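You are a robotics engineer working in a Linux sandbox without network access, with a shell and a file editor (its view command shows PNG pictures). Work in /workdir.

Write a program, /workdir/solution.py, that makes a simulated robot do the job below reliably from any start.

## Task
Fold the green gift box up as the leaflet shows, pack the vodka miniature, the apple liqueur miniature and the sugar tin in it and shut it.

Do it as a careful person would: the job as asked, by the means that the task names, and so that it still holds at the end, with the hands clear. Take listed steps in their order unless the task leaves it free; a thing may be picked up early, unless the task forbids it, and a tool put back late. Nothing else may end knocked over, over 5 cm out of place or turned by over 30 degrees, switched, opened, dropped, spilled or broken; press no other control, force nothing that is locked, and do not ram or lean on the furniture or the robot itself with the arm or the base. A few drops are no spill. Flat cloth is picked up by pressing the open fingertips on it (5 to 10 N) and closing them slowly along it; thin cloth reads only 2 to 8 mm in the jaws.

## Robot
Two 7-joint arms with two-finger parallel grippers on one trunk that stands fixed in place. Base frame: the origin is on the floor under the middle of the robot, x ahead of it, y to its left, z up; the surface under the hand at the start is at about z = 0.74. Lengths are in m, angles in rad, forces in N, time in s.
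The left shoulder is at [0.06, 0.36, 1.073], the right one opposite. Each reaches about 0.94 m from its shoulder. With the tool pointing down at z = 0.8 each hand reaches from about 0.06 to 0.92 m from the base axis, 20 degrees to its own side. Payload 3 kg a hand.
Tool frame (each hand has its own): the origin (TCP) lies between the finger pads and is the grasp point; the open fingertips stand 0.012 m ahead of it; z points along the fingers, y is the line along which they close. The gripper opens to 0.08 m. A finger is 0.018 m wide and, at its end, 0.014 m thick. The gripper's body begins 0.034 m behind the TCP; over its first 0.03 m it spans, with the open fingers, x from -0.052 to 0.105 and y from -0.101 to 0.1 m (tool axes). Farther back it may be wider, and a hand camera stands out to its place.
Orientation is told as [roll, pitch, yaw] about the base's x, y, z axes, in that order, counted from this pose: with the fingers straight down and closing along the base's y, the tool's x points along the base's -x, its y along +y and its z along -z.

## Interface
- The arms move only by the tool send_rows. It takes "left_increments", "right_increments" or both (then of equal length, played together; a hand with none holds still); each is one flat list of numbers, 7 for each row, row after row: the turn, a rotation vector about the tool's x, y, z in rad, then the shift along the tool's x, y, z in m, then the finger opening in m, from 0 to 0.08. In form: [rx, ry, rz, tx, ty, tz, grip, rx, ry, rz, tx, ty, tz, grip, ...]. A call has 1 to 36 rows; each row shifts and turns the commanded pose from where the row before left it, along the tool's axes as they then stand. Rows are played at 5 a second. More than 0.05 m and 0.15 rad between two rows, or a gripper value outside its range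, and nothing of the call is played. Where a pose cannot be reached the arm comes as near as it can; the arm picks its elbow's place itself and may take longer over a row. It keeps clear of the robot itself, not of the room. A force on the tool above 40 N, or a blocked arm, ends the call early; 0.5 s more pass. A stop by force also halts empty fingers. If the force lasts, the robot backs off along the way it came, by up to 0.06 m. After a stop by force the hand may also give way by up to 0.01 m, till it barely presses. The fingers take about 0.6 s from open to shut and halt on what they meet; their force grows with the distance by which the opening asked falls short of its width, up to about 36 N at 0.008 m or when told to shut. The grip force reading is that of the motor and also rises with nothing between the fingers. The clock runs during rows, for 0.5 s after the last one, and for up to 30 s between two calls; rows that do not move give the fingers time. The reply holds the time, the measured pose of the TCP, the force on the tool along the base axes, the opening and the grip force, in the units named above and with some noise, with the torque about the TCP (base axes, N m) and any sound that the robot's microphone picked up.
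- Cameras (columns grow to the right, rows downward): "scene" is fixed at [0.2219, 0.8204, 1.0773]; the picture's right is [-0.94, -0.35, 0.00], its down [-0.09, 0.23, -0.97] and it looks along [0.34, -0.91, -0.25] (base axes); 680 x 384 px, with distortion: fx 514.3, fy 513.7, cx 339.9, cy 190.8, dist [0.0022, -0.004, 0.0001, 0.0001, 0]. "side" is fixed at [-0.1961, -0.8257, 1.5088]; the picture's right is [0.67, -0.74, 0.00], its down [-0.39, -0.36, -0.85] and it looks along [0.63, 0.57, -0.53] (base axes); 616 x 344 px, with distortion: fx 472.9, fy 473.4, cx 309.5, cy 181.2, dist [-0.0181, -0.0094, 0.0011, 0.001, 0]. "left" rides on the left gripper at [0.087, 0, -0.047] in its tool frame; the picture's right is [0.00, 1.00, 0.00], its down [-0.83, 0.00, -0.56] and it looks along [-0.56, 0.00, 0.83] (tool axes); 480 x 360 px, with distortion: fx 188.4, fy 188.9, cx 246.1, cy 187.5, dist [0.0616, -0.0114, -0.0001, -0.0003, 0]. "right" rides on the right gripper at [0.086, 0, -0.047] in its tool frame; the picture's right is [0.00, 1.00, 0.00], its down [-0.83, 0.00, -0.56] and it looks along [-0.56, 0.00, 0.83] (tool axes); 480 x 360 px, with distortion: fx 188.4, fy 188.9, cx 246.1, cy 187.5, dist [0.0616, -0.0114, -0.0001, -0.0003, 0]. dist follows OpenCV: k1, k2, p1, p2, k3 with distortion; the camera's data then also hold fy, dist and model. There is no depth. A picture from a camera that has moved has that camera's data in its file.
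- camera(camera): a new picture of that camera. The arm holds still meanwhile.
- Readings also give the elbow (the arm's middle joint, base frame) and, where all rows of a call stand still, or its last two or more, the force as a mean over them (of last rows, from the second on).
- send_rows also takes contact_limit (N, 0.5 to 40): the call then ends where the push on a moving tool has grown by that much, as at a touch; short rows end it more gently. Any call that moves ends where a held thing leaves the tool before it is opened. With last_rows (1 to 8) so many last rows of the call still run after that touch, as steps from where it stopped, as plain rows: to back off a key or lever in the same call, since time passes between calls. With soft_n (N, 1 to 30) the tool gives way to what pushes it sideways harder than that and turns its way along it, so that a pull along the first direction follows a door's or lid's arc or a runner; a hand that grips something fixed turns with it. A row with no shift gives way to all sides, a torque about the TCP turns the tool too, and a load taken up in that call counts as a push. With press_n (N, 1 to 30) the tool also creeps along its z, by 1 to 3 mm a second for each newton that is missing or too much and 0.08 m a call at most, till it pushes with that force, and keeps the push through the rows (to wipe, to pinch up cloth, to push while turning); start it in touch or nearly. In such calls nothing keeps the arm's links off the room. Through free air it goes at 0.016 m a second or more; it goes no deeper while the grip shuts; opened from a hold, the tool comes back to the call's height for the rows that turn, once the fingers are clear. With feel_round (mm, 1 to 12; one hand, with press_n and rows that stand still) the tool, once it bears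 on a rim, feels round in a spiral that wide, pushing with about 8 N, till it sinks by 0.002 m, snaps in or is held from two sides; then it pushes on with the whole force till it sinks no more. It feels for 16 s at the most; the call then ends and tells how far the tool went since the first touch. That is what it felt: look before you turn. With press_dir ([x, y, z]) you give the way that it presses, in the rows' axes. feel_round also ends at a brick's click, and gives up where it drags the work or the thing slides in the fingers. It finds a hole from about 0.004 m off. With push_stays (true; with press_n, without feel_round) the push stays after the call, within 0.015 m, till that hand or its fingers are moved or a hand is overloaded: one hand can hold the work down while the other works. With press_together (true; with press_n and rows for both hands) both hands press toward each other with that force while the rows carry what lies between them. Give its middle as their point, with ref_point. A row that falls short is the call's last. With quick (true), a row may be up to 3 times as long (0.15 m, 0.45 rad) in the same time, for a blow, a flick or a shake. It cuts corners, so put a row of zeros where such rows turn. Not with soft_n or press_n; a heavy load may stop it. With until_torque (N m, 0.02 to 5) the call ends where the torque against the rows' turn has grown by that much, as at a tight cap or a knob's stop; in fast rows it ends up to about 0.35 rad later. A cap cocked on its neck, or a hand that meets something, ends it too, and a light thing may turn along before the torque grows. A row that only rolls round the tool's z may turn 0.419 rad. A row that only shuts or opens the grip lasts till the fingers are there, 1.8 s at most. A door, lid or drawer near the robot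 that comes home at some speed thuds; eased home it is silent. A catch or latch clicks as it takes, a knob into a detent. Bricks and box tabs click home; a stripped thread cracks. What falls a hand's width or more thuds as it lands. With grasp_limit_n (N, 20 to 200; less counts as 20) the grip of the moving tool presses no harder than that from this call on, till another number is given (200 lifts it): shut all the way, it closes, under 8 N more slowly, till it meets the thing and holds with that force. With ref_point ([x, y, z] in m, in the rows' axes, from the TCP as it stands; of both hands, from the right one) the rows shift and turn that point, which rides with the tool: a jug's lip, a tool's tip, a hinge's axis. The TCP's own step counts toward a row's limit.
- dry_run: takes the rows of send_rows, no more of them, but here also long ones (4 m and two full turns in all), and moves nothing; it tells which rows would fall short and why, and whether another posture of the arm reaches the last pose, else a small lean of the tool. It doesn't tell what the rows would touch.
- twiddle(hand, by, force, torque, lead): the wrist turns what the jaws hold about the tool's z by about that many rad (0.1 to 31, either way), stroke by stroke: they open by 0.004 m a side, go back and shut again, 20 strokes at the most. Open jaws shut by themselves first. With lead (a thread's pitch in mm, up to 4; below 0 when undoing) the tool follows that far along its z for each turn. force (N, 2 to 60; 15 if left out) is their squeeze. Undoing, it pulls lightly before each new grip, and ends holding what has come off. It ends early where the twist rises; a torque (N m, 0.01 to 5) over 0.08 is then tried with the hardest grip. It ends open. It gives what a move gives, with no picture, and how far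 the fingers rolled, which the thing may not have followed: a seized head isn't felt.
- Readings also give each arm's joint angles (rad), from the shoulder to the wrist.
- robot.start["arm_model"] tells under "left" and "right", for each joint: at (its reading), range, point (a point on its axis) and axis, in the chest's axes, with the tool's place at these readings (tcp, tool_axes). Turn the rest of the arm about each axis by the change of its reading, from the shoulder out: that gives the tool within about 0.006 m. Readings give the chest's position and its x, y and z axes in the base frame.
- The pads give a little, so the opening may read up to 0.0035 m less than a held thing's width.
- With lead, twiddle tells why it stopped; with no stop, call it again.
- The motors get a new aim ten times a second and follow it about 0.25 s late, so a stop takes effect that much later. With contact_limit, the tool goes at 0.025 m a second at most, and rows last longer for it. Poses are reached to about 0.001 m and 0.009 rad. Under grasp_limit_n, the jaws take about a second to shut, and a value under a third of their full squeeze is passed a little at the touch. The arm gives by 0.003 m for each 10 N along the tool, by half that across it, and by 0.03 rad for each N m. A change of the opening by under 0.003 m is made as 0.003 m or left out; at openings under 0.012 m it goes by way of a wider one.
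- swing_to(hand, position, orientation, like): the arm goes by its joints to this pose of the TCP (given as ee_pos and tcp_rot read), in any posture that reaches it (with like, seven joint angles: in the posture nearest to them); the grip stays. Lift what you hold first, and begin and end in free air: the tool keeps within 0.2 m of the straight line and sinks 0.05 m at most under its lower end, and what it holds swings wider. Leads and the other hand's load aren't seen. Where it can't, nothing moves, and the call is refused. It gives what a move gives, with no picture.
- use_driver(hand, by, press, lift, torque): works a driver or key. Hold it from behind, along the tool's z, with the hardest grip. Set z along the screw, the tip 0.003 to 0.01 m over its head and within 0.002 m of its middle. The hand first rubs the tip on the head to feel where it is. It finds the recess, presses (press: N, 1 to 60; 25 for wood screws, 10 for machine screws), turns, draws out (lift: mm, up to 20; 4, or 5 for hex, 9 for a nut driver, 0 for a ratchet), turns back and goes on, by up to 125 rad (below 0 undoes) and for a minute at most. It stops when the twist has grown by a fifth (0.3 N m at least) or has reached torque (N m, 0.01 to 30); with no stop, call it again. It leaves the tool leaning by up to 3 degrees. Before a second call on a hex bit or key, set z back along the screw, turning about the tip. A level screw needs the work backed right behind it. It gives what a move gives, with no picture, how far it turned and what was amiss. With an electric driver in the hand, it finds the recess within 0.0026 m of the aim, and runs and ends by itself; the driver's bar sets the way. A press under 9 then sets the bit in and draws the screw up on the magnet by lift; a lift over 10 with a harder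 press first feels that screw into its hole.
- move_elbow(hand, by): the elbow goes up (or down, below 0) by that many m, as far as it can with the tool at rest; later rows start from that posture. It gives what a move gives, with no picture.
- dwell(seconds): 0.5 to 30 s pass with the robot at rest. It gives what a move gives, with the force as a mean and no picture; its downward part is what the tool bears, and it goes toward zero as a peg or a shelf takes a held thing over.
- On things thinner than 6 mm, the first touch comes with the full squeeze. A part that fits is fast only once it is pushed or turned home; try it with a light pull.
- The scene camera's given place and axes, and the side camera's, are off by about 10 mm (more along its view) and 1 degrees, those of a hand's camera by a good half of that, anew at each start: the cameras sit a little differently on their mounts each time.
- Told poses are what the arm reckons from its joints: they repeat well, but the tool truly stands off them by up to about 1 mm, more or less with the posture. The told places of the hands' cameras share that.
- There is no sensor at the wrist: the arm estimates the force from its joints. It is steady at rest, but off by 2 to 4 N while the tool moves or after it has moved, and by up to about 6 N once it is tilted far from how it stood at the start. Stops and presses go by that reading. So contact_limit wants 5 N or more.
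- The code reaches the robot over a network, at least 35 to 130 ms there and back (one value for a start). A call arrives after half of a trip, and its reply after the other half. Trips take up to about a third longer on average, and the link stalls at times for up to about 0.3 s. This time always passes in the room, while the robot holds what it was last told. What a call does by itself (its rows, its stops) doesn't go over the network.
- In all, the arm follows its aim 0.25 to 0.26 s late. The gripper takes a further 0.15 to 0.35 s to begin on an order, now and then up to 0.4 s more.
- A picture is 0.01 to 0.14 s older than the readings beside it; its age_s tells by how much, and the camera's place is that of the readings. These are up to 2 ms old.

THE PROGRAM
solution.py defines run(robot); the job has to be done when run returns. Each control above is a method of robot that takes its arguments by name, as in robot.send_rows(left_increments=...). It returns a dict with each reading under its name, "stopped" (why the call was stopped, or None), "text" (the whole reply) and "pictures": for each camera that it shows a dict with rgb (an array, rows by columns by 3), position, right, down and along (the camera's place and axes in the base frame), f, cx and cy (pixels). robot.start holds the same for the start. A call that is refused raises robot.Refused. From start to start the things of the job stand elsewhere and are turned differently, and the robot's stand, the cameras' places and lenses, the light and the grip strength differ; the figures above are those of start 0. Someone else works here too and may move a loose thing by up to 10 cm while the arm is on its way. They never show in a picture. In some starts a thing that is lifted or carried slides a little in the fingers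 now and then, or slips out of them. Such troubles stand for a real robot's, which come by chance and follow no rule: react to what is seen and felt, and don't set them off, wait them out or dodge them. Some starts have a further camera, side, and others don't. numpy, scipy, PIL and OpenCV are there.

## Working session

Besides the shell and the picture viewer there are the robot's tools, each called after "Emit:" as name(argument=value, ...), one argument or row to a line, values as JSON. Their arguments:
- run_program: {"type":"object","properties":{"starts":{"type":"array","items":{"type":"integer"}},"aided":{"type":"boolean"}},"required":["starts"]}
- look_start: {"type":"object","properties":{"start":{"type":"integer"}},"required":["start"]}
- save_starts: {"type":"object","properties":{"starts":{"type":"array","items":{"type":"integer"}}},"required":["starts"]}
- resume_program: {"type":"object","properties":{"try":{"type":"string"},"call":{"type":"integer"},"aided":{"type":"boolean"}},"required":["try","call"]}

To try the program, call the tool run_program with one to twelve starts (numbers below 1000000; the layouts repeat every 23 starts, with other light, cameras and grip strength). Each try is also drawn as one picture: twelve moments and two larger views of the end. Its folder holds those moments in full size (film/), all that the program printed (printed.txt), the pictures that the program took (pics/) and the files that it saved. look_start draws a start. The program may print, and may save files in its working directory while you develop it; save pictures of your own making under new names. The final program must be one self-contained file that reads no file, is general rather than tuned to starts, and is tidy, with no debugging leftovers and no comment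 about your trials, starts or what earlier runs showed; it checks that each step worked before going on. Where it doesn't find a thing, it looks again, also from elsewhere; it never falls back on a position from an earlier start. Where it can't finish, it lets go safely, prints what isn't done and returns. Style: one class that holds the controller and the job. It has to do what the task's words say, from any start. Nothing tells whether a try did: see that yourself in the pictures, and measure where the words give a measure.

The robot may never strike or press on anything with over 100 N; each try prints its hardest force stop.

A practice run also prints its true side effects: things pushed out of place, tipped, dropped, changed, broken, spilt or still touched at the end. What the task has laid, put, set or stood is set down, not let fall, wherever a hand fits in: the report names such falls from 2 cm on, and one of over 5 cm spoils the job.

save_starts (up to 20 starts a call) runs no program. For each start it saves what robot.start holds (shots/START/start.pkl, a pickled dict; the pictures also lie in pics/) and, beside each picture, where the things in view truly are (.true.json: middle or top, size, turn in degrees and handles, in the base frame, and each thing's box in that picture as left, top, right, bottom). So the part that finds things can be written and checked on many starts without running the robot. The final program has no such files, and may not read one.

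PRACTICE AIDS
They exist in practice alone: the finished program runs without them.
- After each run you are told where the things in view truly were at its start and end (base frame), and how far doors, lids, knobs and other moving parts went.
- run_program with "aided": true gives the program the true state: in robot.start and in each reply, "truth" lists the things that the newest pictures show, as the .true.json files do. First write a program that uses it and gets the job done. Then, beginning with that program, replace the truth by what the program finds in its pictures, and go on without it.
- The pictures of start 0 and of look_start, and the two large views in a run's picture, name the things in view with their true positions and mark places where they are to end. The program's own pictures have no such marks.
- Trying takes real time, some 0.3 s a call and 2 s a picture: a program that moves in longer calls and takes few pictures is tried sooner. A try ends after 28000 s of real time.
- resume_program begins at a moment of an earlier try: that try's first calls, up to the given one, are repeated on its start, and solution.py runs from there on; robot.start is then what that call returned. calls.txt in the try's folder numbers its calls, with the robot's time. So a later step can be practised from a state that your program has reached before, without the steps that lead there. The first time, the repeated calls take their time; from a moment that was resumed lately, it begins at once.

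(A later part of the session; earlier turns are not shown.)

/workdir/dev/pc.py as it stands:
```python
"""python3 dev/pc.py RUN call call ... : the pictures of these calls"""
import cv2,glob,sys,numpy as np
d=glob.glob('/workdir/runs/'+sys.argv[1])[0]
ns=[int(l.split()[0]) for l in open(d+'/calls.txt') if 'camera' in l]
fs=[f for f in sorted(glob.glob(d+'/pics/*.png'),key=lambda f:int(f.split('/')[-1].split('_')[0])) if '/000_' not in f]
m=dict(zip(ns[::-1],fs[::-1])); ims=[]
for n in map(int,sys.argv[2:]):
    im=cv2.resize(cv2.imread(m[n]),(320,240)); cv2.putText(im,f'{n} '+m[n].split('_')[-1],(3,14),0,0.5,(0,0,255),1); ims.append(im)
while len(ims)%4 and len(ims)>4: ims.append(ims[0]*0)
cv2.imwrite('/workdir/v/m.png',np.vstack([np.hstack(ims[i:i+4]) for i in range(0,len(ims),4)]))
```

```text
truly, parts that move: green gift box right inner wall turns from 90 (shut) to 0 (open) degrees: 0 at the start, 0 to 111.4 on the way, 90.2 at the end; green gift box right wall top turns from 90 (shut) to 0 (open) degrees: 0 at the start, 0 to 99.2 on the way, 89.2 at the end; green gift box right outer wall turns from 90 (shut) to 0 (open) degrees: 0 at the start, 0 to 90.4 on the way, 89.6 at the end; green gift box right front ear turns from 90 (shut) to 0 (open) degrees: -0 at the start, -28 to 141.7 on the way, 89.5 at the end; green gift box right back ear turns from 90 (shut) to 0 (open) degrees: 0 at the start, 0 to 148.1 on the way, 89.5 at the end; green gift box left back ear turns from 90 (shut) to 0 (open) degrees: 0 at the start, 0 to 146.9 on the way, 89.6 at the end; green gift box left lid wing turns from 90 (shut) to 0 (open) degrees: 0 at the start, 0 to 152.8 on the way, 90.4 at the end; green gift box left wall top turns from 90 (shut) to 0 (open) degrees: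 0 at the start, 0 to 99.2 on the way, 89.7 at the end
The box is folded, packed and shut.

start 523: the program ran to its end; ended at 1027 s after 493 calls; force stops 0; side effects: none; picture: runs/113_start523/film.png
truly, at the start (base frame, m): green gift box middle [0.382, 0.106, 0.741], turned -65.0 degrees; vodka miniature middle [0.371, -0.211, 0.75], turned -124.0 degrees; green gift box inside top [0.386, 0.107, 0.743], turned -65.0 degrees; apple liqueur miniature middle [0.575, -0.121, 0.75], turned -34.0 degrees; sugar tin middle [0.7, 0.385, 0.749], turned 151.0 degrees; green gift box left back ear middle [0.41, 0.26, 0.741], turned to 0.0 degrees (shut 90.0, open 0.0); green gift box left lid wing middle [0.5, 0.289, 0.741], turned to 0.0 degrees (shut 90.0, open 0.0); green gift box left outer wall middle [0.324, 0.228, 0.741], turned to 0.0 degrees (shut 90.0, open 0.0); green gift box left wall top middle [0.309, 0.259, 0.741], turned to 0.0 degrees (shut 90.0, open 0.0); green gift box back wall middle [0.466, 0.146, 0.741], turned to -0.0 degrees (shut 90.0, open 0.0); green gift box lid middle [0.549, 0.185, 0.741], turned to -0.0 degrees (shut 90.0, open 0.0); green gift box left inner wall middle [0.295, 0.29, 0.741], turned to 0.0 degrees (shut 90.0, open 0.0); green gift box tuck flap middle [0.628, 0.222, 0.741], turned to -0.0 degrees (shut 90.0, open 0.0); green gift box right inner wall middle [0.47, -0.079, 0.741], turned to 0.0 degrees (shut 90.0, open 0.0); green gift box left front ear middle [0.245, 0.182, 0.741], turned to -0.0 degrees (shut 90.0, open 0.0); green gift box right wall top middle [0.455, -0.048, 0.741], turned to 0.0 degrees (shut 90.0, open 0.0)
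truly, at the end (base frame, m): green gift box middle [0.427, 0.109, 0.741], turned -87.0 degrees; vodka miniature middle [0.425, 0.159, 0.753], turned -87.0 degrees; green gift box inside top [0.431, 0.109, 0.743], turned -87.0 degrees; apple liqueur miniature middle [0.43, 0.061, 0.753], turned -88.0 degrees; sugar tin middle [0.427, 0.108, 0.752], turned 155.0 degrees; green gift box left wall top middle [0.422, 0.209, 0.805], turned to 89.6 degrees (shut 90.0, open 0.0); green gift box left outer wall middle [0.422, 0.212, 0.773], turned to 89.6 degrees (shut 90.0, open 0.0); green gift box left lid wing middle [0.423, 0.201, 0.779], turned to 89.7 degrees (shut 90.0, open 0.0); green gift box left front ear middle [0.388, 0.207, 0.772], turned to 89.5 degrees (shut 90.0, open 0.0); green gift box left inner wall middle [0.422, 0.205, 0.774], turned to 89.7 degrees (shut 90.0, open 0.0); green gift box left back ear middle [0.456, 0.21, 0.771], turned to 89.6 degrees (shut 90.0, open 0.0); green gift box lid middle [0.428, 0.109, 0.802], turned to 91.1 degrees (shut 90.0, open 0.0); green gift box right wall top middle [0.433, 0.009, 0.805], turned to 89.5 degrees (shut 90.0, open 0.0); green gift box tuck flap middle [0.369, 0.106, 0.772], turned to 88.5 degrees (shut 90.0, open 0.0); green gift box front wall middle [0.366, 0.106, 0.773], turned to 89.2 degrees (shut 90.0, open 0.0); green gift box back wall middle [0.488, 0.112, 0.773], turned to 91.1 degrees (shut 90.0, open 0.0)
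truly, parts that move: green gift box left back ear turns from 90 (shut) to 0 (open) degrees: 0 at the start, 0 to 147.1 on the way, 89.6 at the end; green gift box left lid wing turns from 90 (shut) to 0 (open) degrees: 0 at the start, 0 to 151.8 on the way, 89.7 at the end; green gift box left outer wall turns from 90 (shut) to 0 (open) degrees: 0 at the start, 0 to 90.4 on the way, 89.6 at the end; green gift box left wall top turns from 90 (shut) to 0 (open) degrees: 0 at the start, -0.4 to 98.9 on the way, 89.6 at the end; green gift box back wall turns from 90 (shut) to 0 (open) degrees: -0 at the start, -0.2 to 91.6 on the way, 91.1 at the end; green gift box lid turns from 90 (shut) to 0 (open) degrees: -0 at the start, -5.1 to 91.1 on the way, 91.1 at the end; green gift box left inner wall turns from 90 (shut) to 0 (open) degrees: 0 at the start, -0.4 to 111.8 on the way, 89.7 at the end; green gift box tuck flap turns from 90 (shut) to 0 (open) degrees: -0 at the start, -1.4 to 110.5 on the way, 88.5 at the end
Could not pack the sugar tin: stopped in row 6 (left hand): the held thing left the tool; the commanded pose is now the measured one
The box is folded, packed and shut.

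start 524: the program ran to its end; ended at 947 s after 457 calls; force stops 0; side effects: none; picture: runs/113_start524/film.png
truly, at the start (base frame, m): green gift box middle [0.527, 0.011, 0.741], turned -107.0 degrees; vodka miniature middle [0.395, -0.251, 0.75], turned 137.0 degrees; green gift box inside top [0.531, 0.009, 0.743], turned -107.0 degrees; apple liqueur miniature middle [0.617, -0.219, 0.75], turned -60.0 degrees; sugar tin middle [0.645, 0.323, 0.749], turned -124.0 degrees; green gift box left front ear middle [0.477, 0.159, 0.741], turned to -0.0 degrees (shut 90.0, open 0.0); green gift box left inner wall middle [0.587, 0.206, 0.741], turned to 0.0 degrees (shut 90.0, open 0.0); green gift box left wall top middle [0.577, 0.173, 0.741], turned to 0.0 degrees (shut 90.0, open 0.0); green gift box left outer wall middle [0.567, 0.14, 0.741], turned to 0.0 degrees (shut 90.0, open 0.0); green gift box left back ear middle [0.652, 0.105, 0.741], turned to 0.0 degrees (shut 90.0, open 0.0); green gift box front wall middle [0.438, 0.038, 0.741], turned to 0.0 degrees (shut 90.0, open 0.0); green gift box right back ear middle [0.577, -0.138, 0.741], turned to 0.0 degrees (shut 90.0, open 0.0); green gift box right inner wall middle [0.467, -0.185, 0.741], turned to 0.0 degrees (shut 90.0, open 0.0); green gift box right lid wing middle [0.67, -0.154, 0.741], turned to 0.0 degrees (shut 90.0, open 0.0); green gift box right wall top middle [0.477, -0.152, 0.741], turned to 0.0 degrees (shut 90.0, open 0.0); green gift box back wall middle [0.616, -0.017, 0.741], turned to -0.0 degrees (shut 90.0, open 0.0)
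truly, at the end (base frame, m): green gift box middle [0.522, 0.056, 0.741], turned -88.0 degrees; vodka miniature middle [0.519, 0.106, 0.753], turned 94.0 degrees; green gift box inside top [0.526, 0.057, 0.743], turned -88.0 degrees; apple liqueur miniature middle [0.523, 0.008, 0.753], turned -86.0 degrees; sugar tin middle [0.521, 0.054, 0.752], turned -122.0 degrees; green gift box left wall top middle [0.518, 0.157, 0.805], turned to 88.5 degrees (shut 90.0, open 0.0); green gift box left outer wall middle [0.517, 0.16, 0.773], turned to 89.6 degrees (shut 90.0, open 0.0); green gift box left lid wing middle [0.518, 0.148, 0.779], turned to 90.9 degrees (shut 90.0, open 0.0); green gift box left front ear middle [0.483, 0.155, 0.772], turned to 89.5 degrees (shut 90.0, open 0.0); green gift box left inner wall middle [0.518, 0.153, 0.774], turned to 90.8 degrees (shut 90.0, open 0.0); green gift box left back ear middle [0.551, 0.158, 0.771], turned to 89.6 degrees (shut 90.0, open 0.0); green gift box lid middle [0.522, 0.056, 0.802], turned to 91.1 degrees (shut 90.0, open 0.0); green gift box right wall top middle [0.526, -0.044, 0.805], turned to 88.3 degrees (shut 90.0, open 0.0); green gift box tuck flap middle [0.463, 0.054, 0.772], turned to 88.5 degrees (shut 90.0, open 0.0); green gift box front wall middle [0.46, 0.054, 0.773], turned to 89.2 degrees (shut 90.0, open 0.0); green gift box back wall middle [0.582, 0.059, 0.773], turned to 91.1 degrees (shut 90.0, open 0.0)
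truly, parts that move: green gift box left front ear turns from 90 (shut) to 0 (open) degrees: -0 at the start, -28 to 145.3 on the way, 89.5 at the end; green gift box left inner wall turns from 90 (shut) to 0 (open) degrees: 0 at the start, 0 to 119.5 on the way, 90.8 at the end; green gift box left wall top turns from 90 (shut) to 0 (open) degrees: 0 at the start, 0 to 99.2 on the way, 88.5 at the end; green gift box left outer wall turns from 90 (shut) to 0 (open) degrees: 0 at the start, 0 to 90.4 on the way, 89.6 at the end; green gift box left back ear turns from 90 (shut) to 0 (open) degrees: 0 at the start, 0 to 146.9 on the way, 89.6 at the end; green gift box front wall turns from 90 (shut) to 0 (open) degrees: 0 at the start, 0 to 148.4 on the way, 89.2 at the end; green gift box right back ear turns from 90 (shut) to 0 (open) degrees: 0 at the start, 0 to 147.4 on the way, 89.5 at the end; green gift box right inner wall turns from 90 (shut) to 0 (open) degrees: 0 at the start, 0 to 117.6 on the way, 91.1 at the end
The box is folded, packed and shut.

start 525: the program ran to its end; ended at 1025 s after 506 calls; force stops 0; side effects: none; picture: runs/113_start525/film.png
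truly, at the start (base frame, m): green gift box middle [0.466, 0.109, 0.741], turned -51.0 degrees; vodka miniature middle [0.515, -0.16, 0.75], turned -29.0 degrees; green gift box inside top [0.469, 0.111, 0.743], turned -51.0 degrees; apple liqueur miniature middle [0.651, -0.108, 0.75], turned 41.0 degrees; sugar tin middle [0.596, 0.414, 0.749], turned -49.0 degrees; green gift box left lid wing middle [0.537, 0.315, 0.741], turned to 0.0 degrees (shut 90.0, open 0.0); green gift box left back ear middle [0.457, 0.265, 0.741], turned to 0.0 degrees (shut 90.0, open 0.0); green gift box lid middle [0.609, 0.225, 0.741], turned to -0.0 degrees (shut 90.0, open 0.0); green gift box right inner wall middle [0.594, -0.05, 0.741], turned to 0.0 degrees (shut 90.0, open 0.0); green gift box back wall middle [0.538, 0.167, 0.741], turned to -0.0 degrees (shut 90.0, open 0.0); green gift box tuck flap middle [0.677, 0.28, 0.741], turned to -0.0 degrees (shut 90.0, open 0.0); green gift box left outer wall middle [0.381, 0.213, 0.741], turned to 0.0 degrees (shut 90.0, open 0.0); green gift box right wall top middle [0.573, -0.023, 0.741], turned to 0.0 degrees (shut 90.0, open 0.0); green gift box left wall top middle [0.359, 0.24, 0.741], turned to 0.0 degrees (shut 90.0, open 0.0); green gift box left inner wall middle [0.337, 0.267, 0.741], turned to 0.0 degrees (shut 90.0, open 0.0); green gift box right front ear middle [0.475, -0.048, 0.741], turned to -0.0 degrees (shut 90.0, open 0.0)
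truly, at the end (base frame, m): green gift box middle [0.449, 0.142, 0.741], turned -91.0 degrees; vodka miniature middle [0.45, 0.193, 0.753], turned -90.0 degrees; green gift box inside top [0.453, 0.142, 0.743], turned -91.0 degrees; apple liqueur miniature middle [0.449, 0.094, 0.753], turned 89.0 degrees; sugar tin middle [0.449, 0.141, 0.752], turned -50.0 degrees; green gift box left wall top middle [0.45, 0.243, 0.805], turned to 88.6 degrees (shut 90.0, open 0.0); green gift box left outer wall middle [0.45, 0.246, 0.773], turned to 89.6 degrees (shut 90.0, open 0.0); green gift box left lid wing middle [0.45, 0.234, 0.779], turned to 90.5 degrees (shut 90.0, open 0.0); green gift box left front ear middle [0.416, 0.243, 0.772], turned to 89.5 degrees (shut 90.0, open 0.0); green gift box left inner wall middle [0.45, 0.239, 0.774], turned to 90.7 degrees (shut 90.0, open 0.0); green gift box left back ear middle [0.484, 0.242, 0.771], turned to 89.6 degrees (shut 90.0, open 0.0); green gift box lid middle [0.449, 0.142, 0.802], turned to 91.1 degrees (shut 90.0, open 0.0); green gift box right wall top middle [0.447, 0.042, 0.805], turned to 90.4 degrees (shut 90.0, open 0.0); green gift box tuck flap middle [0.39, 0.143, 0.772], turned to 88.5 degrees (shut 90.0, open 0.0); green gift box front wall middle [0.387, 0.143, 0.773], turned to 89.2 degrees (shut 90.0, open 0.0); green gift box back wall middle [0.509, 0.141, 0.773], turned to 91.2 degrees (shut 90.0, open 0.0)
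truly, parts that move: green gift box left lid wing turns from 90 (shut) to 0 (open) degrees: 0 at the start, 0 to 153.1 on the way, 90.5 at the end; green gift box left back ear turns from 90 (shut) to 0 (open) degrees: 0 at the start, 0 to 146.3 on the way, 89.6 at the end; green gift box lid turns from 90 (shut) to 0 (open) degrees: -0 at the start, -4.6 to 91.1 on the way, 91.1 at the end; green gift box right inner wall turns from 90 (shut) to 0 (open) degrees: 0 at the start, 0 to 114.1 on the way, 88.9 at the end; green gift box back wall turns from 90 (shut) to 0 (open) degrees: -0 at the start, -0 to 91.4 on the way, 91.2 at the end; green gift box tuck flap turns from 90 (shut) to 0 (open) degrees: -0 at the start, -1.1 to 109.5 on the way, 88.5 at the end; green gift box left outer wall turns from 90 (shut) to 0 (open) degrees: 0 at the start, 0 to 90.4 on the way, 89.6 at the end; green gift box right wall top turns from 90 (shut) to 0 (open) degrees: 0 at the start, 0 to 99.3 on the way, 90.4 at the end
Could not pack the vodka miniature: stopped in row 18 (right hand): the held thing left the tool; the commanded pose is now the measured one
The box is folded, packed and shut.

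start 526: the program ran to its end; ended at 1118 s after 563 calls; force stops 0; side effects: none; picture: runs/113_start526/film.png
truly, at the start (base frame, m): green gift box middle [0.554, -0.059, 0.741], turned 70.0 degrees; vodka miniature middle [0.599, -0.337, 0.75], turned -93.0 degrees; green gift box inside top [0.55, -0.057, 0.743], turned 70.0 degrees; apple liqueur miniature middle [0.338, -0.18, 0.75], turned -97.0 degrees; sugar tin middle [0.75, 0.105, 0.749], turned 44.0 degrees; green gift box left inner wall middle [0.484, -0.25, 0.741], turned to 0.0 degrees (shut 90.0, open 0.0); green gift box left wall top middle [0.496, -0.218, 0.741], turned to 0.0 degrees (shut 90.0, open 0.0); green gift box left outer wall middle [0.508, -0.185, 0.741], turned to 0.0 degrees (shut 90.0, open 0.0); green gift box left front ear middle [0.597, -0.209, 0.741], turned to -0.0 degrees (shut 90.0, open 0.0); green gift box left back ear middle [0.424, -0.147, 0.741], turned to 0.0 degrees (shut 90.0, open 0.0); green gift box right inner wall middle [0.623, 0.133, 0.741], turned to 0.0 degrees (shut 90.0, open 0.0); green gift box right wall top middle [0.611, 0.101, 0.741], turned to 0.0 degrees (shut 90.0, open 0.0); green gift box right outer wall middle [0.599, 0.068, 0.741], turned to 0.0 degrees (shut 90.0, open 0.0); green gift box right front ear middle [0.683, 0.03, 0.741], turned to -0.0 degrees (shut 90.0, open 0.0); green gift box left lid wing middle [0.34, -0.104, 0.741], turned to 0.0 degrees (shut 90.0, open 0.0); green gift box front wall middle [0.641, -0.09, 0.741], turned to 0.0 degrees (shut 90.0, open 0.0)
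truly, at the end (base frame, m): green gift box middle [0.489, 0.036, 0.741], turned -84.0 degrees; vodka miniature middle [0.484, 0.086, 0.753], turned -83.0 degrees; green gift box inside top [0.493, 0.036, 0.743], turned -84.0 degrees; apple liqueur miniature middle [0.494, -0.011, 0.753], turned -85.0 degrees; green gift box left wall top middle [0.478, 0.136, 0.804], turned to 91.0 degrees (shut 90.0, open 0.0); green gift box left outer wall middle [0.478, 0.139, 0.773], turned to 89.6 degrees (shut 90.0, open 0.0); green gift box left lid wing middle [0.48, 0.128, 0.779], turned to 89.1 degrees (shut 90.0, open 0.0); green gift box left front ear middle [0.444, 0.132, 0.772], turned to 89.5 degrees (shut 90.0, open 0.0); green gift box left inner wall middle [0.479, 0.132, 0.773], turned to 88.3 degrees (shut 90.0, open 0.0); green gift box left back ear middle [0.512, 0.139, 0.771], turned to 89.6 degrees (shut 90.0, open 0.0); green gift box right wall top middle [0.499, -0.064, 0.805], turned to 88.5 degrees (shut 90.0, open 0.0); green gift box lid middle [0.489, 0.036, 0.802], turned to 91.1 degrees (shut 90.0, open 0.0); green gift box tuck flap middle [0.43, 0.03, 0.772], turned to 88.5 degrees (shut 90.0, open 0.0); green gift box front wall middle [0.427, 0.029, 0.773], turned to 89.2 degrees (shut 90.0, open 0.0); green gift box back wall middle [0.549, 0.042, 0.773], turned to 91.1 degrees (shut 90.0, open 0.0); green gift box right outer wall middle [0.499, -0.067, 0.773], turned to 89.6 degrees (shut 90.0, open 0.0)
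truly, parts that move: green gift box left inner wall turns from 90 (shut) to 0 (open) degrees: 0 at the start, 0 to 118.7 on the way, 88.3 at the end; green gift box left wall top turns from 90 (shut) to 0 (open) degrees: 0 at the start, 0 to 99.1 on the way, 91 at the end; green gift box left outer wall turns from 90 (shut) to 0 (open) degrees: 0 at the start, 0 to 90.4 on the way, 89.6 at the end; green gift box left front ear turns from 90 (shut) to 0 (open) degrees: -0 at the start, -29.7 to 145.6 on the way, 89.5 at the end; green gift box left back ear turns from 90 (shut) to 0 (open) degrees: 0 at the start, 0 to 146.9 on the way, 89.6 at the end; green gift box right inner wall turns from 90 (shut) to 0 (open) degrees: 0 at the start, 0 to 119.8 on the way, 90.9 at the end; green gift box right wall top turns from 90 (shut) to 0 (open) degrees: 0 at the start, 0 to 99.3 on the way, 88.5 at the end; green gift box right outer wall turns from 90 (shut) to 0 (open) degrees: 0 at the start, 0 to 90.4 on the way, 89.6 at the end
Could not pack the vodka miniature: stopped in row 6 (right hand): the held thing left the tool; the commanded pose is now the measured one
The box is folded, packed and shut.

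start 527: the program ran to its end; ended at 1003 s after 483 calls; force stops 0; side effects: none; picture: runs/113_start527/film.png
truly, at the start (base frame, m): green gift box middle [0.533, -0.091, 0.741], turned -124.0 degrees; vodka miniature middle [0.319, -0.316, 0.75], turned -153.0 degrees; green gift box inside top [0.536, -0.093, 0.743], turned -124.0 degrees; apple liqueur miniature middle [0.455, -0.368, 0.75], turned 140.0 degrees; sugar tin middle [0.716, 0.215, 0.749], turned 1.0 degrees; green gift box left front ear middle [0.529, 0.066, 0.741], turned to -0.0 degrees (shut 90.0, open 0.0); green gift box front wall middle [0.457, -0.039, 0.741], turned to 0.0 degrees (shut 90.0, open 0.0); green gift box left outer wall middle [0.609, 0.02, 0.741], turned to 0.0 degrees (shut 90.0, open 0.0); green gift box left wall top middle [0.629, 0.049, 0.741], turned to 0.0 degrees (shut 90.0, open 0.0); green gift box right lid wing middle [0.621, -0.291, 0.741], turned to 0.0 degrees (shut 90.0, open 0.0); green gift box right back ear middle [0.537, -0.248, 0.741], turned to 0.0 degrees (shut 90.0, open 0.0); green gift box right inner wall middle [0.418, -0.259, 0.741], turned to 0.0 degrees (shut 90.0, open 0.0); green gift box left inner wall middle [0.648, 0.078, 0.741], turned to 0.0 degrees (shut 90.0, open 0.0); green gift box right wall top middle [0.437, -0.231, 0.741], turned to 0.0 degrees (shut 90.0, open 0.0); green gift box right outer wall middle [0.457, -0.202, 0.741], turned to 0.0 degrees (shut 90.0, open 0.0); green gift box left back ear middle [0.681, -0.038, 0.741], turned to 0.0 degrees (shut 90.0, open 0.0)
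truly, at the end (base frame, m): green gift box middle [0.484, 0.007, 0.741], turned -86.0 degrees; vodka miniature middle [0.482, 0.057, 0.753], turned 92.0 degrees; green gift box inside top [0.488, 0.007, 0.743], turned -86.0 degrees; apple liqueur miniature middle [0.489, -0.04, 0.753], turned 94.0 degrees; sugar tin middle [0.485, 0.005, 0.752], turned 10.0 degrees; green gift box left wall top middle [0.477, 0.107, 0.804], turned to 90.8 degrees (shut 90.0, open 0.0); green gift box left outer wall middle [0.477, 0.11, 0.773], turned to 89.6 degrees (shut 90.0, open 0.0); green gift box left lid wing middle [0.478, 0.099, 0.779], turned to 89.1 degrees (shut 90.0, open 0.0); green gift box left front ear middle [0.443, 0.105, 0.772], turned to 89.5 degrees (shut 90.0, open 0.0); green gift box left inner wall middle [0.477, 0.103, 0.773], turned to 88.5 degrees (shut 90.0, open 0.0); green gift box left back ear middle [0.51, 0.109, 0.771], turned to 89.6 degrees (shut 90.0, open 0.0); green gift box lid middle [0.484, 0.007, 0.802], turned to 91.1 degrees (shut 90.0, open 0.0); green gift box right wall top middle [0.491, -0.093, 0.805], turned to 88.3 degrees (shut 90.0, open 0.0); green gift box tuck flap middle [0.425, 0.003, 0.772], turned to 88.5 degrees (shut 90.0, open 0.0); green gift box front wall middle [0.422, 0.003, 0.773], turned to 89.2 degrees (shut 90.0, open 0.0); green gift box back wall middle [0.545, 0.011, 0.773], turned to 91.1 degrees (shut 90.0, open 0.0)
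truly, parts that move: green gift box left front ear turns from 90 (shut) to 0 (open) degrees: -0 at the start, -27.9 to 144.5 on the way, 89.5 at the end; green gift box front wall turns from 90 (shut) to 0 (open) degrees: 0 at the start, 0 to 148.4 on the way, 89.2 at the end; green gift box left outer wall turns from 90 (shut) to 0 (open) degrees: 0 at the start, 0 to 90.4 on the way, 89.6 at the end; green gift box left wall top turns from 90 (shut) to 0 (open) degrees: 0 at the start, 0 to 99 on the way, 90.8 at the end; green gift box right lid wing turns from 90 (shut) to 0 (open) degrees: 0 at the start, 0 to 150.5 on the way, 89.1 at the end; green gift box right back ear turns from 90 (shut) to 0 (open) degrees: 0 at the start, 0 to 146.8 on the way, 89.5 at the end; green gift box right inner wall turns from 90 (shut) to 0 (open) degrees: 0 at the start, 0 to 119.5 on the way, 91 at the end; green gift box left inner wall turns from 90 (shut) to 0 (open) degrees: 0 at the start, 0 to 118.4 on the way, 88.5 at the end
The box is folded, packed and shut.

start 528: the program ran to its end; ended at 1104 s after 568 calls; force stops 0; side effects: none; picture: runs/113_start528/film.png
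truly, at the start (base frame, m): green gift box middle [0.477, 0.067, 0.741], turned -93.0 degrees; vodka miniature middle [0.439, -0.247, 0.75], turned -108.0 degrees; green gift box inside top [0.481, 0.067, 0.743], turned -93.0 degrees; apple liqueur miniature middle [0.673, -0.192, 0.75], turned 126.0 degrees; sugar tin middle [0.775, 0.191, 0.749], turned -144.0 degrees; green gift box right inner wall middle [0.465, -0.137, 0.741], turned to 0.0 degrees (shut 90.0, open 0.0); green gift box right wall top middle [0.467, -0.103, 0.741], turned to 0.0 degrees (shut 90.0, open 0.0); green gift box right back ear middle [0.561, -0.066, 0.741], turned to 0.0 degrees (shut 90.0, open 0.0); green gift box right outer wall middle [0.469, -0.068, 0.741], turned to 0.0 degrees (shut 90.0, open 0.0); green gift box left inner wall middle [0.489, 0.271, 0.741], turned to 0.0 degrees (shut 90.0, open 0.0); green gift box left wall top middle [0.487, 0.236, 0.741], turned to 0.0 degrees (shut 90.0, open 0.0); green gift box left outer wall middle [0.485, 0.202, 0.741], turned to 0.0 degrees (shut 90.0, open 0.0); green gift box left back ear middle [0.576, 0.189, 0.741], turned to 0.0 degrees (shut 90.0, open 0.0); green gift box right lid wing middle [0.655, -0.059, 0.741], turned to 0.0 degrees (shut 90.0, open 0.0); green gift box left front ear middle [0.393, 0.199, 0.741], turned to -0.0 degrees (shut 90.0, open 0.0); green gift box right front ear middle [0.378, -0.055, 0.741], turned to -0.0 degrees (shut 90.0, open 0.0)
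truly, at the end (base frame, m): green gift box middle [0.455, 0.061, 0.741], turned -89.0 degrees; vodka miniature middle [0.451, 0.108, 0.753], turned -87.0 degrees; green gift box inside top [0.459, 0.061, 0.743], turned -89.0 degrees; sugar tin middle [0.455, 0.061, 0.752], turned -111.0 degrees; green gift box left wall top middle [0.453, 0.161, 0.805], turned to 89.2 degrees (shut 90.0, open 0.0); green gift box left outer wall middle [0.453, 0.164, 0.773], turned to 89.6 degrees (shut 90.0, open 0.0); green gift box left lid wing middle [0.453, 0.153, 0.779], turned to 89.8 degrees (shut 90.0, open 0.0); green gift box left front ear middle [0.419, 0.16, 0.772], turned to 89.5 degrees (shut 90.0, open 0.0); green gift box left inner wall middle [0.453, 0.157, 0.774], turned to 90.2 degrees (shut 90.0, open 0.0); green gift box left back ear middle [0.486, 0.162, 0.771], turned to 89.6 degrees (shut 90.0, open 0.0); green gift box lid middle [0.455, 0.061, 0.802], turned to 91.1 degrees (shut 90.0, open 0.0); green gift box right wall top middle [0.457, -0.039, 0.805], turned to 89.5 degrees (shut 90.0, open 0.0); green gift box tuck flap middle [0.396, 0.06, 0.772], turned to 88.5 degrees (shut 90.0, open 0.0); green gift box front wall middle [0.393, 0.059, 0.773], turned to 89.2 degrees (shut 90.0, open 0.0); green gift box back wall middle [0.516, 0.062, 0.773], turned to 91.1 degrees (shut 90.0, open 0.0); green gift box right outer wall middle [0.457, -0.043, 0.773], turned to 89.6 degrees (shut 90.0, open 0.0)
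truly, parts that move: green gift box right inner wall turns from 90 (shut) to 0 (open) degrees: 0 at the start, 0 to 109.4 on the way, 89.9 at the end; green gift box right wall top turns from 90 (shut) to 0 (open) degrees: 0 at the start, 0 to 99.4 on the way, 89.5 at the end; green gift box right back ear turns from 90 (shut) to 0 (open) degrees: 0 at the start, 0 to 147.5 on the way, 89.5 at the end; green gift box right outer wall turns from 90 (shut) to 0 (open) degrees: 0 at the start, 0 to 90.4 on the way, 89.6 at the end; green gift box left inner wall turns from 90 (shut) to 0 (open) degrees: 0 at the start, 0 to 111.3 on the way, 90.2 at the end; green gift box left wall top turns from 90 (shut) to 0 (open) degrees: 0 at the start, 0 to 99 on the way, 89.2 at the end; green gift box left outer wall turns from 90 (shut) to 0 (open) degrees: 0 at the start, -0.1 to 90.4 on the way, 89.6 at the end; green gift box left back ear turns from 90 (shut) to 0 (open) degrees: 0 at the start, 0 to 147.1 on the way, 89.6 at the end
Could not pack the sugar tin: stopped in row 21 (left hand): the held thing left the tool; the commanded pose is now the measured one
Could not pack the sugar tin: the sugar tin is no longer where it was
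Could not pack the sugar tin: the sugar tin is no longer where it was
Could not pack the sugar tin: the sugar tin is no longer where it was
Could not pack the sugar tin: stopped in row 5 (left hand): the held thing left the tool; the commanded pose is now the measured one
The box is folded, packed and shut.

start 529: the program ran to its end; ended at 1158 s after 571 calls; force stops 0; side effects: none; picture: runs/113_start529/film.png
truly, at the start (base frame, m): green gift box middle [0.609, 0.087, 0.741], turned 177.0 degrees; vodka miniature middle [0.418, -0.301, 0.75], turned 7.0 degrees; green gift box inside top [0.609, 0.083, 0.743], turned 177.0 degrees; apple liqueur miniature middle [0.411, -0.168, 0.75], turned 66.0 degrees; sugar tin middle [0.715, 0.314, 0.749], turned -162.0 degrees; green gift box right front ear middle [0.486, 0.184, 0.741], turned to -0.0 degrees (shut 90.0, open 0.0); green gift box front wall middle [0.613, 0.179, 0.741], turned to 0.0 degrees (shut 90.0, open 0.0); green gift box tuck flap middle [0.597, -0.185, 0.741], turned to -0.0 degrees (shut 90.0, open 0.0); green gift box lid middle [0.6, -0.098, 0.741], turned to -0.0 degrees (shut 90.0, open 0.0); green gift box right outer wall middle [0.474, 0.093, 0.741], turned to 0.0 degrees (shut 90.0, open 0.0); green gift box left lid wing middle [0.716, -0.104, 0.741], turned to 0.0 degrees (shut 90.0, open 0.0); green gift box right wall top middle [0.439, 0.094, 0.741], turned to 0.0 degrees (shut 90.0, open 0.0); green gift box right inner wall middle [0.405, 0.096, 0.741], turned to 0.0 degrees (shut 90.0, open 0.0); green gift box left front ear middle [0.74, 0.173, 0.741], turned to -0.0 degrees (shut 90.0, open 0.0); green gift box right lid wing middle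 [0.485, -0.093, 0.741], turned to 0.0 degrees (shut 90.0, open 0.0); green gift box back wall middle [0.605, -0.006, 0.741], turned to -0.0 degrees (shut 90.0, open 0.0)
truly, at the end (base frame, m): green gift box middle [0.531, 0.11, 0.741], turned -94.0 degrees; vodka miniature middle [0.536, 0.159, 0.753], turned -93.0 degrees; green gift box inside top [0.535, 0.11, 0.743], turned -94.0 degrees; apple liqueur miniature middle [0.529, 0.062, 0.753], turned 86.0 degrees; sugar tin middle [0.532, 0.108, 0.752], turned -167.0 degrees; green gift box left wall top middle [0.538, 0.21, 0.805], turned to 89.0 degrees (shut 90.0, open 0.0); green gift box left outer wall middle [0.538, 0.213, 0.773], turned to 89.6 degrees (shut 90.0, open 0.0); green gift box left lid wing middle [0.537, 0.202, 0.779], turned to 89.2 degrees (shut 90.0, open 0.0); green gift box left front ear middle [0.503, 0.212, 0.772], turned to 89.5 degrees (shut 90.0, open 0.0); green gift box left inner wall middle [0.537, 0.206, 0.774], turned to 90.3 degrees (shut 90.0, open 0.0); green gift box left back ear middle [0.571, 0.208, 0.771], turned to 89.6 degrees (shut 90.0, open 0.0); green gift box lid middle [0.532, 0.11, 0.802], turned to 91.1 degrees (shut 90.0, open 0.0); green gift box right wall top middle [0.525, 0.01, 0.805], turned to 88.3 degrees (shut 90.0, open 0.0); green gift box tuck flap middle [0.473, 0.114, 0.772], turned to 88.5 degrees (shut 90.0, open 0.0); green gift box front wall middle [0.47, 0.114, 0.773], turned to 89.2 degrees (shut 90.0, open 0.0); green gift box back wall middle [0.592, 0.106, 0.773], turned to 91.1 degrees (shut 90.0, open 0.0)
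truly, parts that move: green gift box right front ear turns from 90 (shut) to 0 (open) degrees: -0 at the start, -27.8 to 144 on the way, 89.5 at the end; green gift box front wall turns from 90 (shut) to 0 (open) degrees: 0 at the start, 0 to 148.2 on the way, 89.2 at the end; green gift box tuck flap turns from 90 (shut) to 0 (open) degrees: -0 at the start, -1.6 to 111.3 on the way, 88.5 at the end; green gift box lid turns from 90 (shut) to 0 (open) degrees: -0 at the start, -4.7 to 91.1 on the way, 91.1 at the end; green gift box right outer wall turns from 90 (shut) to 0 (open) degrees: 0 at the start, 0 to 90.4 on the way, 89.6 at the end; green gift box left lid wing turns from 90 (shut) to 0 (open) degrees: 0 at the start, 0 to 150.8 on the way, 89.2 at the end; green gift box right wall top turns from 90 (shut) to 0 (open) degrees: 0 at the start, 0 to 99.3 on the way, 88.3 at the end; green gift box right inner wall turns from 90 (shut) to 0 (open) degrees: 0 at the start, 0 to 113.7 on the way, 91 at the end
Could not pack the sugar tin: stopped in row 6 (left hand): the held thing left the tool; the commanded pose is now the measured one
Could not pack the sugar tin: stopped in row 4 (left hand): the held thing left the tool; the commanded pose is now the measured one
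Could not pack the sugar tin: stopped in row 6 (left hand): the held thing left the tool; the commanded pose is now the measured one
The box is folded, packed and shut.

start 530: the program ran to its end; ended at 956 s after 457 calls; force stops 0; side effects: none; picture: runs/113_start530/film.png
truly, at the start (base frame, m): green gift box middle [0.481, 0.028, 0.741], turned -110.0 degrees; vodka miniature middle [0.439, -0.273, 0.75], turned -91.0 degrees; green gift box inside top [0.484, 0.026, 0.743], turned -110.0 degrees; apple liqueur miniature middle [0.665, -0.228, 0.75], turned 94.0 degrees; sugar tin middle [0.6, 0.35, 0.749], turned 74.0 degrees; green gift box right inner wall middle [0.412, -0.165, 0.741], turned to 0.0 degrees (shut 90.0, open 0.0); green gift box right back ear middle [0.524, -0.123, 0.741], turned to 0.0 degrees (shut 90.0, open 0.0); green gift box right wall top middle [0.424, -0.133, 0.741], turned to 0.0 degrees (shut 90.0, open 0.0); green gift box right lid wing middle [0.617, -0.143, 0.741], turned to 0.0 degrees (shut 90.0, open 0.0); green gift box right outer wall middle [0.436, -0.1, 0.741], turned to 0.0 degrees (shut 90.0, open 0.0); green gift box left wall top middle [0.537, 0.188, 0.741], turned to 0.0 degrees (shut 90.0, open 0.0); green gift box left inner wall middle [0.549, 0.22, 0.741], turned to 0.0 degrees (shut 90.0, open 0.0); green gift box left outer wall middle [0.526, 0.155, 0.741], turned to 0.0 degrees (shut 90.0, open 0.0); green gift box left back ear middle [0.61, 0.117, 0.741], turned to 0.0 degrees (shut 90.0, open 0.0); green gift box left front ear middle [0.437, 0.178, 0.741], turned to -0.0 degrees (shut 90.0, open 0.0); green gift box left lid wing middle [0.694, 0.074, 0.741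], turned to 0.0 degrees (shut 90.0, open 0.0)
truly, at the end (base frame, m): green gift box middle [0.486, 0.026, 0.741], turned -87.0 degrees; vodka miniature middle [0.484, 0.076, 0.753], turned -88.0 degrees; green gift box inside top [0.49, 0.026, 0.743], turned -87.0 degrees; apple liqueur miniature middle [0.489, -0.022, 0.753], turned 92.0 degrees; sugar tin middle [0.486, 0.025, 0.752], turned 76.0 degrees; green gift box left wall top middle [0.481, 0.126, 0.805], turned to 88.7 degrees (shut 90.0, open 0.0); green gift box left outer wall middle [0.481, 0.129, 0.773], turned to 89.6 degrees (shut 90.0, open 0.0); green gift box left lid wing middle [0.482, 0.118, 0.779], turned to 89.5 degrees (shut 90.0, open 0.0); green gift box left inner wall middle [0.481, 0.122, 0.774], turned to 90.7 degrees (shut 90.0, open 0.0); green gift box left front ear middle [0.447, 0.124, 0.772], turned to 89.5 degrees (shut 90.0, open 0.0); green gift box left back ear middle [0.515, 0.127, 0.771], turned to 89.6 degrees (shut 90.0, open 0.0); green gift box lid middle [0.486, 0.026, 0.802], turned to 91.1 degrees (shut 90.0, open 0.0); green gift box right wall top middle [0.49, -0.074, 0.805], turned to 89.2 degrees (shut 90.0, open 0.0); green gift box tuck flap middle [0.427, 0.023, 0.772], turned to 88.5 degrees (shut 90.0, open 0.0); green gift box front wall middle [0.424, 0.023, 0.773], turned to 89.2 degrees (shut 90.0, open 0.0); green gift box back wall middle [0.546, 0.029, 0.773], turned to 91.1 degrees (shut 90.0, open 0.0)
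truly, parts that move: green gift box right inner wall turns from 90 (shut) to 0 (open) degrees: 0 at the start, 0 to 111 on the way, 90.1 at the end; green gift box right back ear turns from 90 (shut) to 0 (open) degrees: 0 at the start, 0 to 147.3 on the way, 89.5 at the end; green gift box right wall top turns from 90 (shut) to 0 (open) degrees: 0 at the start, 0 to 99.1 on the way, 89.2 at the end; green gift box right lid wing turns from 90 (shut) to 0 (open) degrees: 0 at the start, 0 to 152.2 on the way, 90 at the end; green gift box right outer wall turns from 90 (shut) to 0 (open) degrees: 0 at the start, 0 to 90.4 on the way, 89.6 at the end; green gift box left wall top turns from 90 (shut) to 0 (open) degrees: 0 at the start, 0 to 98.9 on the way, 88.7 at the end; green gift box left inner wall turns from 90 (shut) to 0 (open) degrees: 0 at the start, 0 to 113.7 on the way, 90.7 at the end; green gift box left outer wall turns from 90 (shut) to 0 (open) degrees: 0 at the start, 0 to 90.4 on the way, 89.6 at the end
The box is folded, packed and shut.

start 531: the program ran to its end; ended at 945 s after 464 calls; force stops 0; side effects: none; picture: runs/113_start531/film.png
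truly, at the start (base frame, m): green gift box middle [0.47, 0.023, 0.741], turned -105.0 degrees; vodka miniature middle [0.373, -0.278, 0.75], turned 15.0 degrees; green gift box inside top [0.474, 0.022, 0.743], turned -105.0 degrees; apple liqueur miniature middle [0.631, -0.281, 0.75], turned -87.0 degrees; sugar tin middle [0.729, 0.198, 0.749], turned 7.0 degrees; green gift box right lid wing middle [0.618, -0.137, 0.741], turned to 0.0 degrees (shut 90.0, open 0.0); green gift box right back ear middle [0.525, -0.124, 0.741], turned to 0.0 degrees (shut 90.0, open 0.0); green gift box left inner wall middle [0.523, 0.22, 0.741], turned to 0.0 degrees (shut 90.0, open 0.0); green gift box left wall top middle [0.514, 0.187, 0.741], turned to 0.0 degrees (shut 90.0, open 0.0); green gift box left back ear middle [0.592, 0.122, 0.741], turned to 0.0 degrees (shut 90.0, open 0.0); green gift box left outer wall middle [0.505, 0.154, 0.741], turned to 0.0 degrees (shut 90.0, open 0.0); green gift box right inner wall middle [0.416, -0.173, 0.741], turned to 0.0 degrees (shut 90.0, open 0.0); green gift box right wall top middle [0.425, -0.14, 0.741], turned to 0.0 degrees (shut 90.0, open 0.0); green gift box left lid wing middle [0.679, 0.086, 0.741], turned to 0.0 degrees (shut 90.0, open 0.0); green gift box right outer wall middle [0.434, -0.107, 0.741], turned to 0.0 degrees (shut 90.0, open 0.0); green gift box left front ear middle [0.415, 0.17, 0.741], turned to -0.0 degrees (shut 90.0, open 0.0)
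truly, at the end (base frame, m): green gift box middle [0.477, 0.0, 0.741], turned -85.0 degrees; vodka miniature middle [0.475, 0.05, 0.753], turned -83.0 degrees; green gift box inside top [0.481, 0.0, 0.743], turned -85.0 degrees; apple liqueur miniature middle [0.483, -0.049, 0.753], turned -85.0 degrees; sugar tin middle [0.476, -0.002, 0.752], turned 12.0 degrees; green gift box left wall top middle [0.469, 0.1, 0.805], turned to 89.0 degrees (shut 90.0, open 0.0); green gift box left outer wall middle [0.468, 0.103, 0.773], turned to 89.6 degrees (shut 90.0, open 0.0); green gift box left lid wing middle [0.47, 0.092, 0.779], turned to 89.7 degrees (shut 90.0, open 0.0); green gift box left front ear middle [0.434, 0.097, 0.772], turned to 89.5 degrees (shut 90.0, open 0.0); green gift box left inner wall middle [0.469, 0.096, 0.774], turned to 90.4 degrees (shut 90.0, open 0.0); green gift box left back ear middle [0.502, 0.103, 0.771], turned to 89.6 degrees (shut 90.0, open 0.0); green gift box lid middle [0.478, 0.0, 0.802], turned to 91.1 degrees (shut 90.0, open 0.0); green gift box right wall top middle [0.486, -0.1, 0.805], turned to 89.6 degrees (shut 90.0, open 0.0); green gift box tuck flap middle [0.419, -0.005, 0.772], turned to 88.5 degrees (shut 90.0, open 0.0); green gift box front wall middle [0.416, -0.005, 0.773], turned to 89.3 degrees (shut 90.0, open 0.0); green gift box back wall middle [0.538, 0.005, 0.773], turned to 91.1 degrees (shut 90.0, open 0.0)
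truly, parts that move: green gift box right lid wing turns from 90 (shut) to 0 (open) degrees: 0 at the start, 0 to 151.6 on the way, 89.5 at the end; green gift box right back ear turns from 90 (shut) to 0 (open) degrees: 0 at the start, 0 to 147 on the way, 89.5 at the end; green gift box left inner wall turns from 90 (shut) to 0 (open) degrees: 0 at the start, 0 to 113.1 on the way, 90.4 at the end; green gift box left wall top turns from 90 (shut) to 0 (open) degrees: 0 at the start, 0 to 98.6 on the way, 89 at the end; green gift box left back ear turns from 90 (shut) to 0 (open) degrees: 0 at the start, 0 to 146.6 on the way, 89.6 at the end; green gift box left outer wall turns from 90 (shut) to 0 (open) degrees: 0 at the start, 0 to 90.4 on the way, 89.6 at the end; green gift box right inner wall turns from 90 (shut) to 0 (open) degrees: 0 at the start, 0 to 111.2 on the way, 89.8 at the end; green gift box right wall top turns from 90 (shut) to 0 (open) degrees: 0 at the start, 0 to 99.3 on the way, 89.6 at the end
The box is folded, packed and shut.
```

```bash
cd /workdir
for s in 526 528; do echo $s; grep camera runs/113_start$s/calls.txt | awk '{printf "%s ", $1}' | cut -d' ' -f60- ; echo; done
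python3 dev/pc.py 113_start526 $(grep camera runs/113_start526/calls.txt | tail -26 | head -4 | cut -d' ' -f1); cp v/m.png v/a.png
python3 dev/pc.py 113_start528 $(grep camera runs/113_start528/calls.txt | tail -26 | head -4 | cut -d' ' -f1); cp v/m.png v/b.png
python3 -c "
import cv2,numpy as np
cv2.imwrite('v/m.png',np.vstack([cv2.imread('v/a.png'),cv2.imread('v/b.png')]))"
```

```text
526
196 199 200 205 206 211 212 221 222 225 226 229 230 235 236 241 242 249 250 259 260 263 264 267 268 277 278 306 307 310 311 314 315 322 323 347 348 349 350 354 356 369 370 371 372 376 378 384 385 386 392 396 397 398 399 403 405 411 412 413 419 423 424 425 426 430 432 438 439 440 446 453 454 458 459 471 472 483 484 488 489 501 502 513 514 518 519 530 531 535 536 549 550 562 563 

528
193 222 223 226 227 230 231 238 239 263 264 265 266 270 272 278 279 280 286 290 291 292 293 297 299 305 306 307 313 317 318 319 320 324 326 339 340 343 344 345 346 350 355 356 357 358 362 367 368 369 370 374 379 380 381 382 386 388 394 395 396 405 406 409 410 411 412 416 418 424 430 435 437 443 444 445 451 458 459 463 464 476 477 488 489 493 494 506 507 518 519 523 524 535 536 540 541 554 555 567 568 
```

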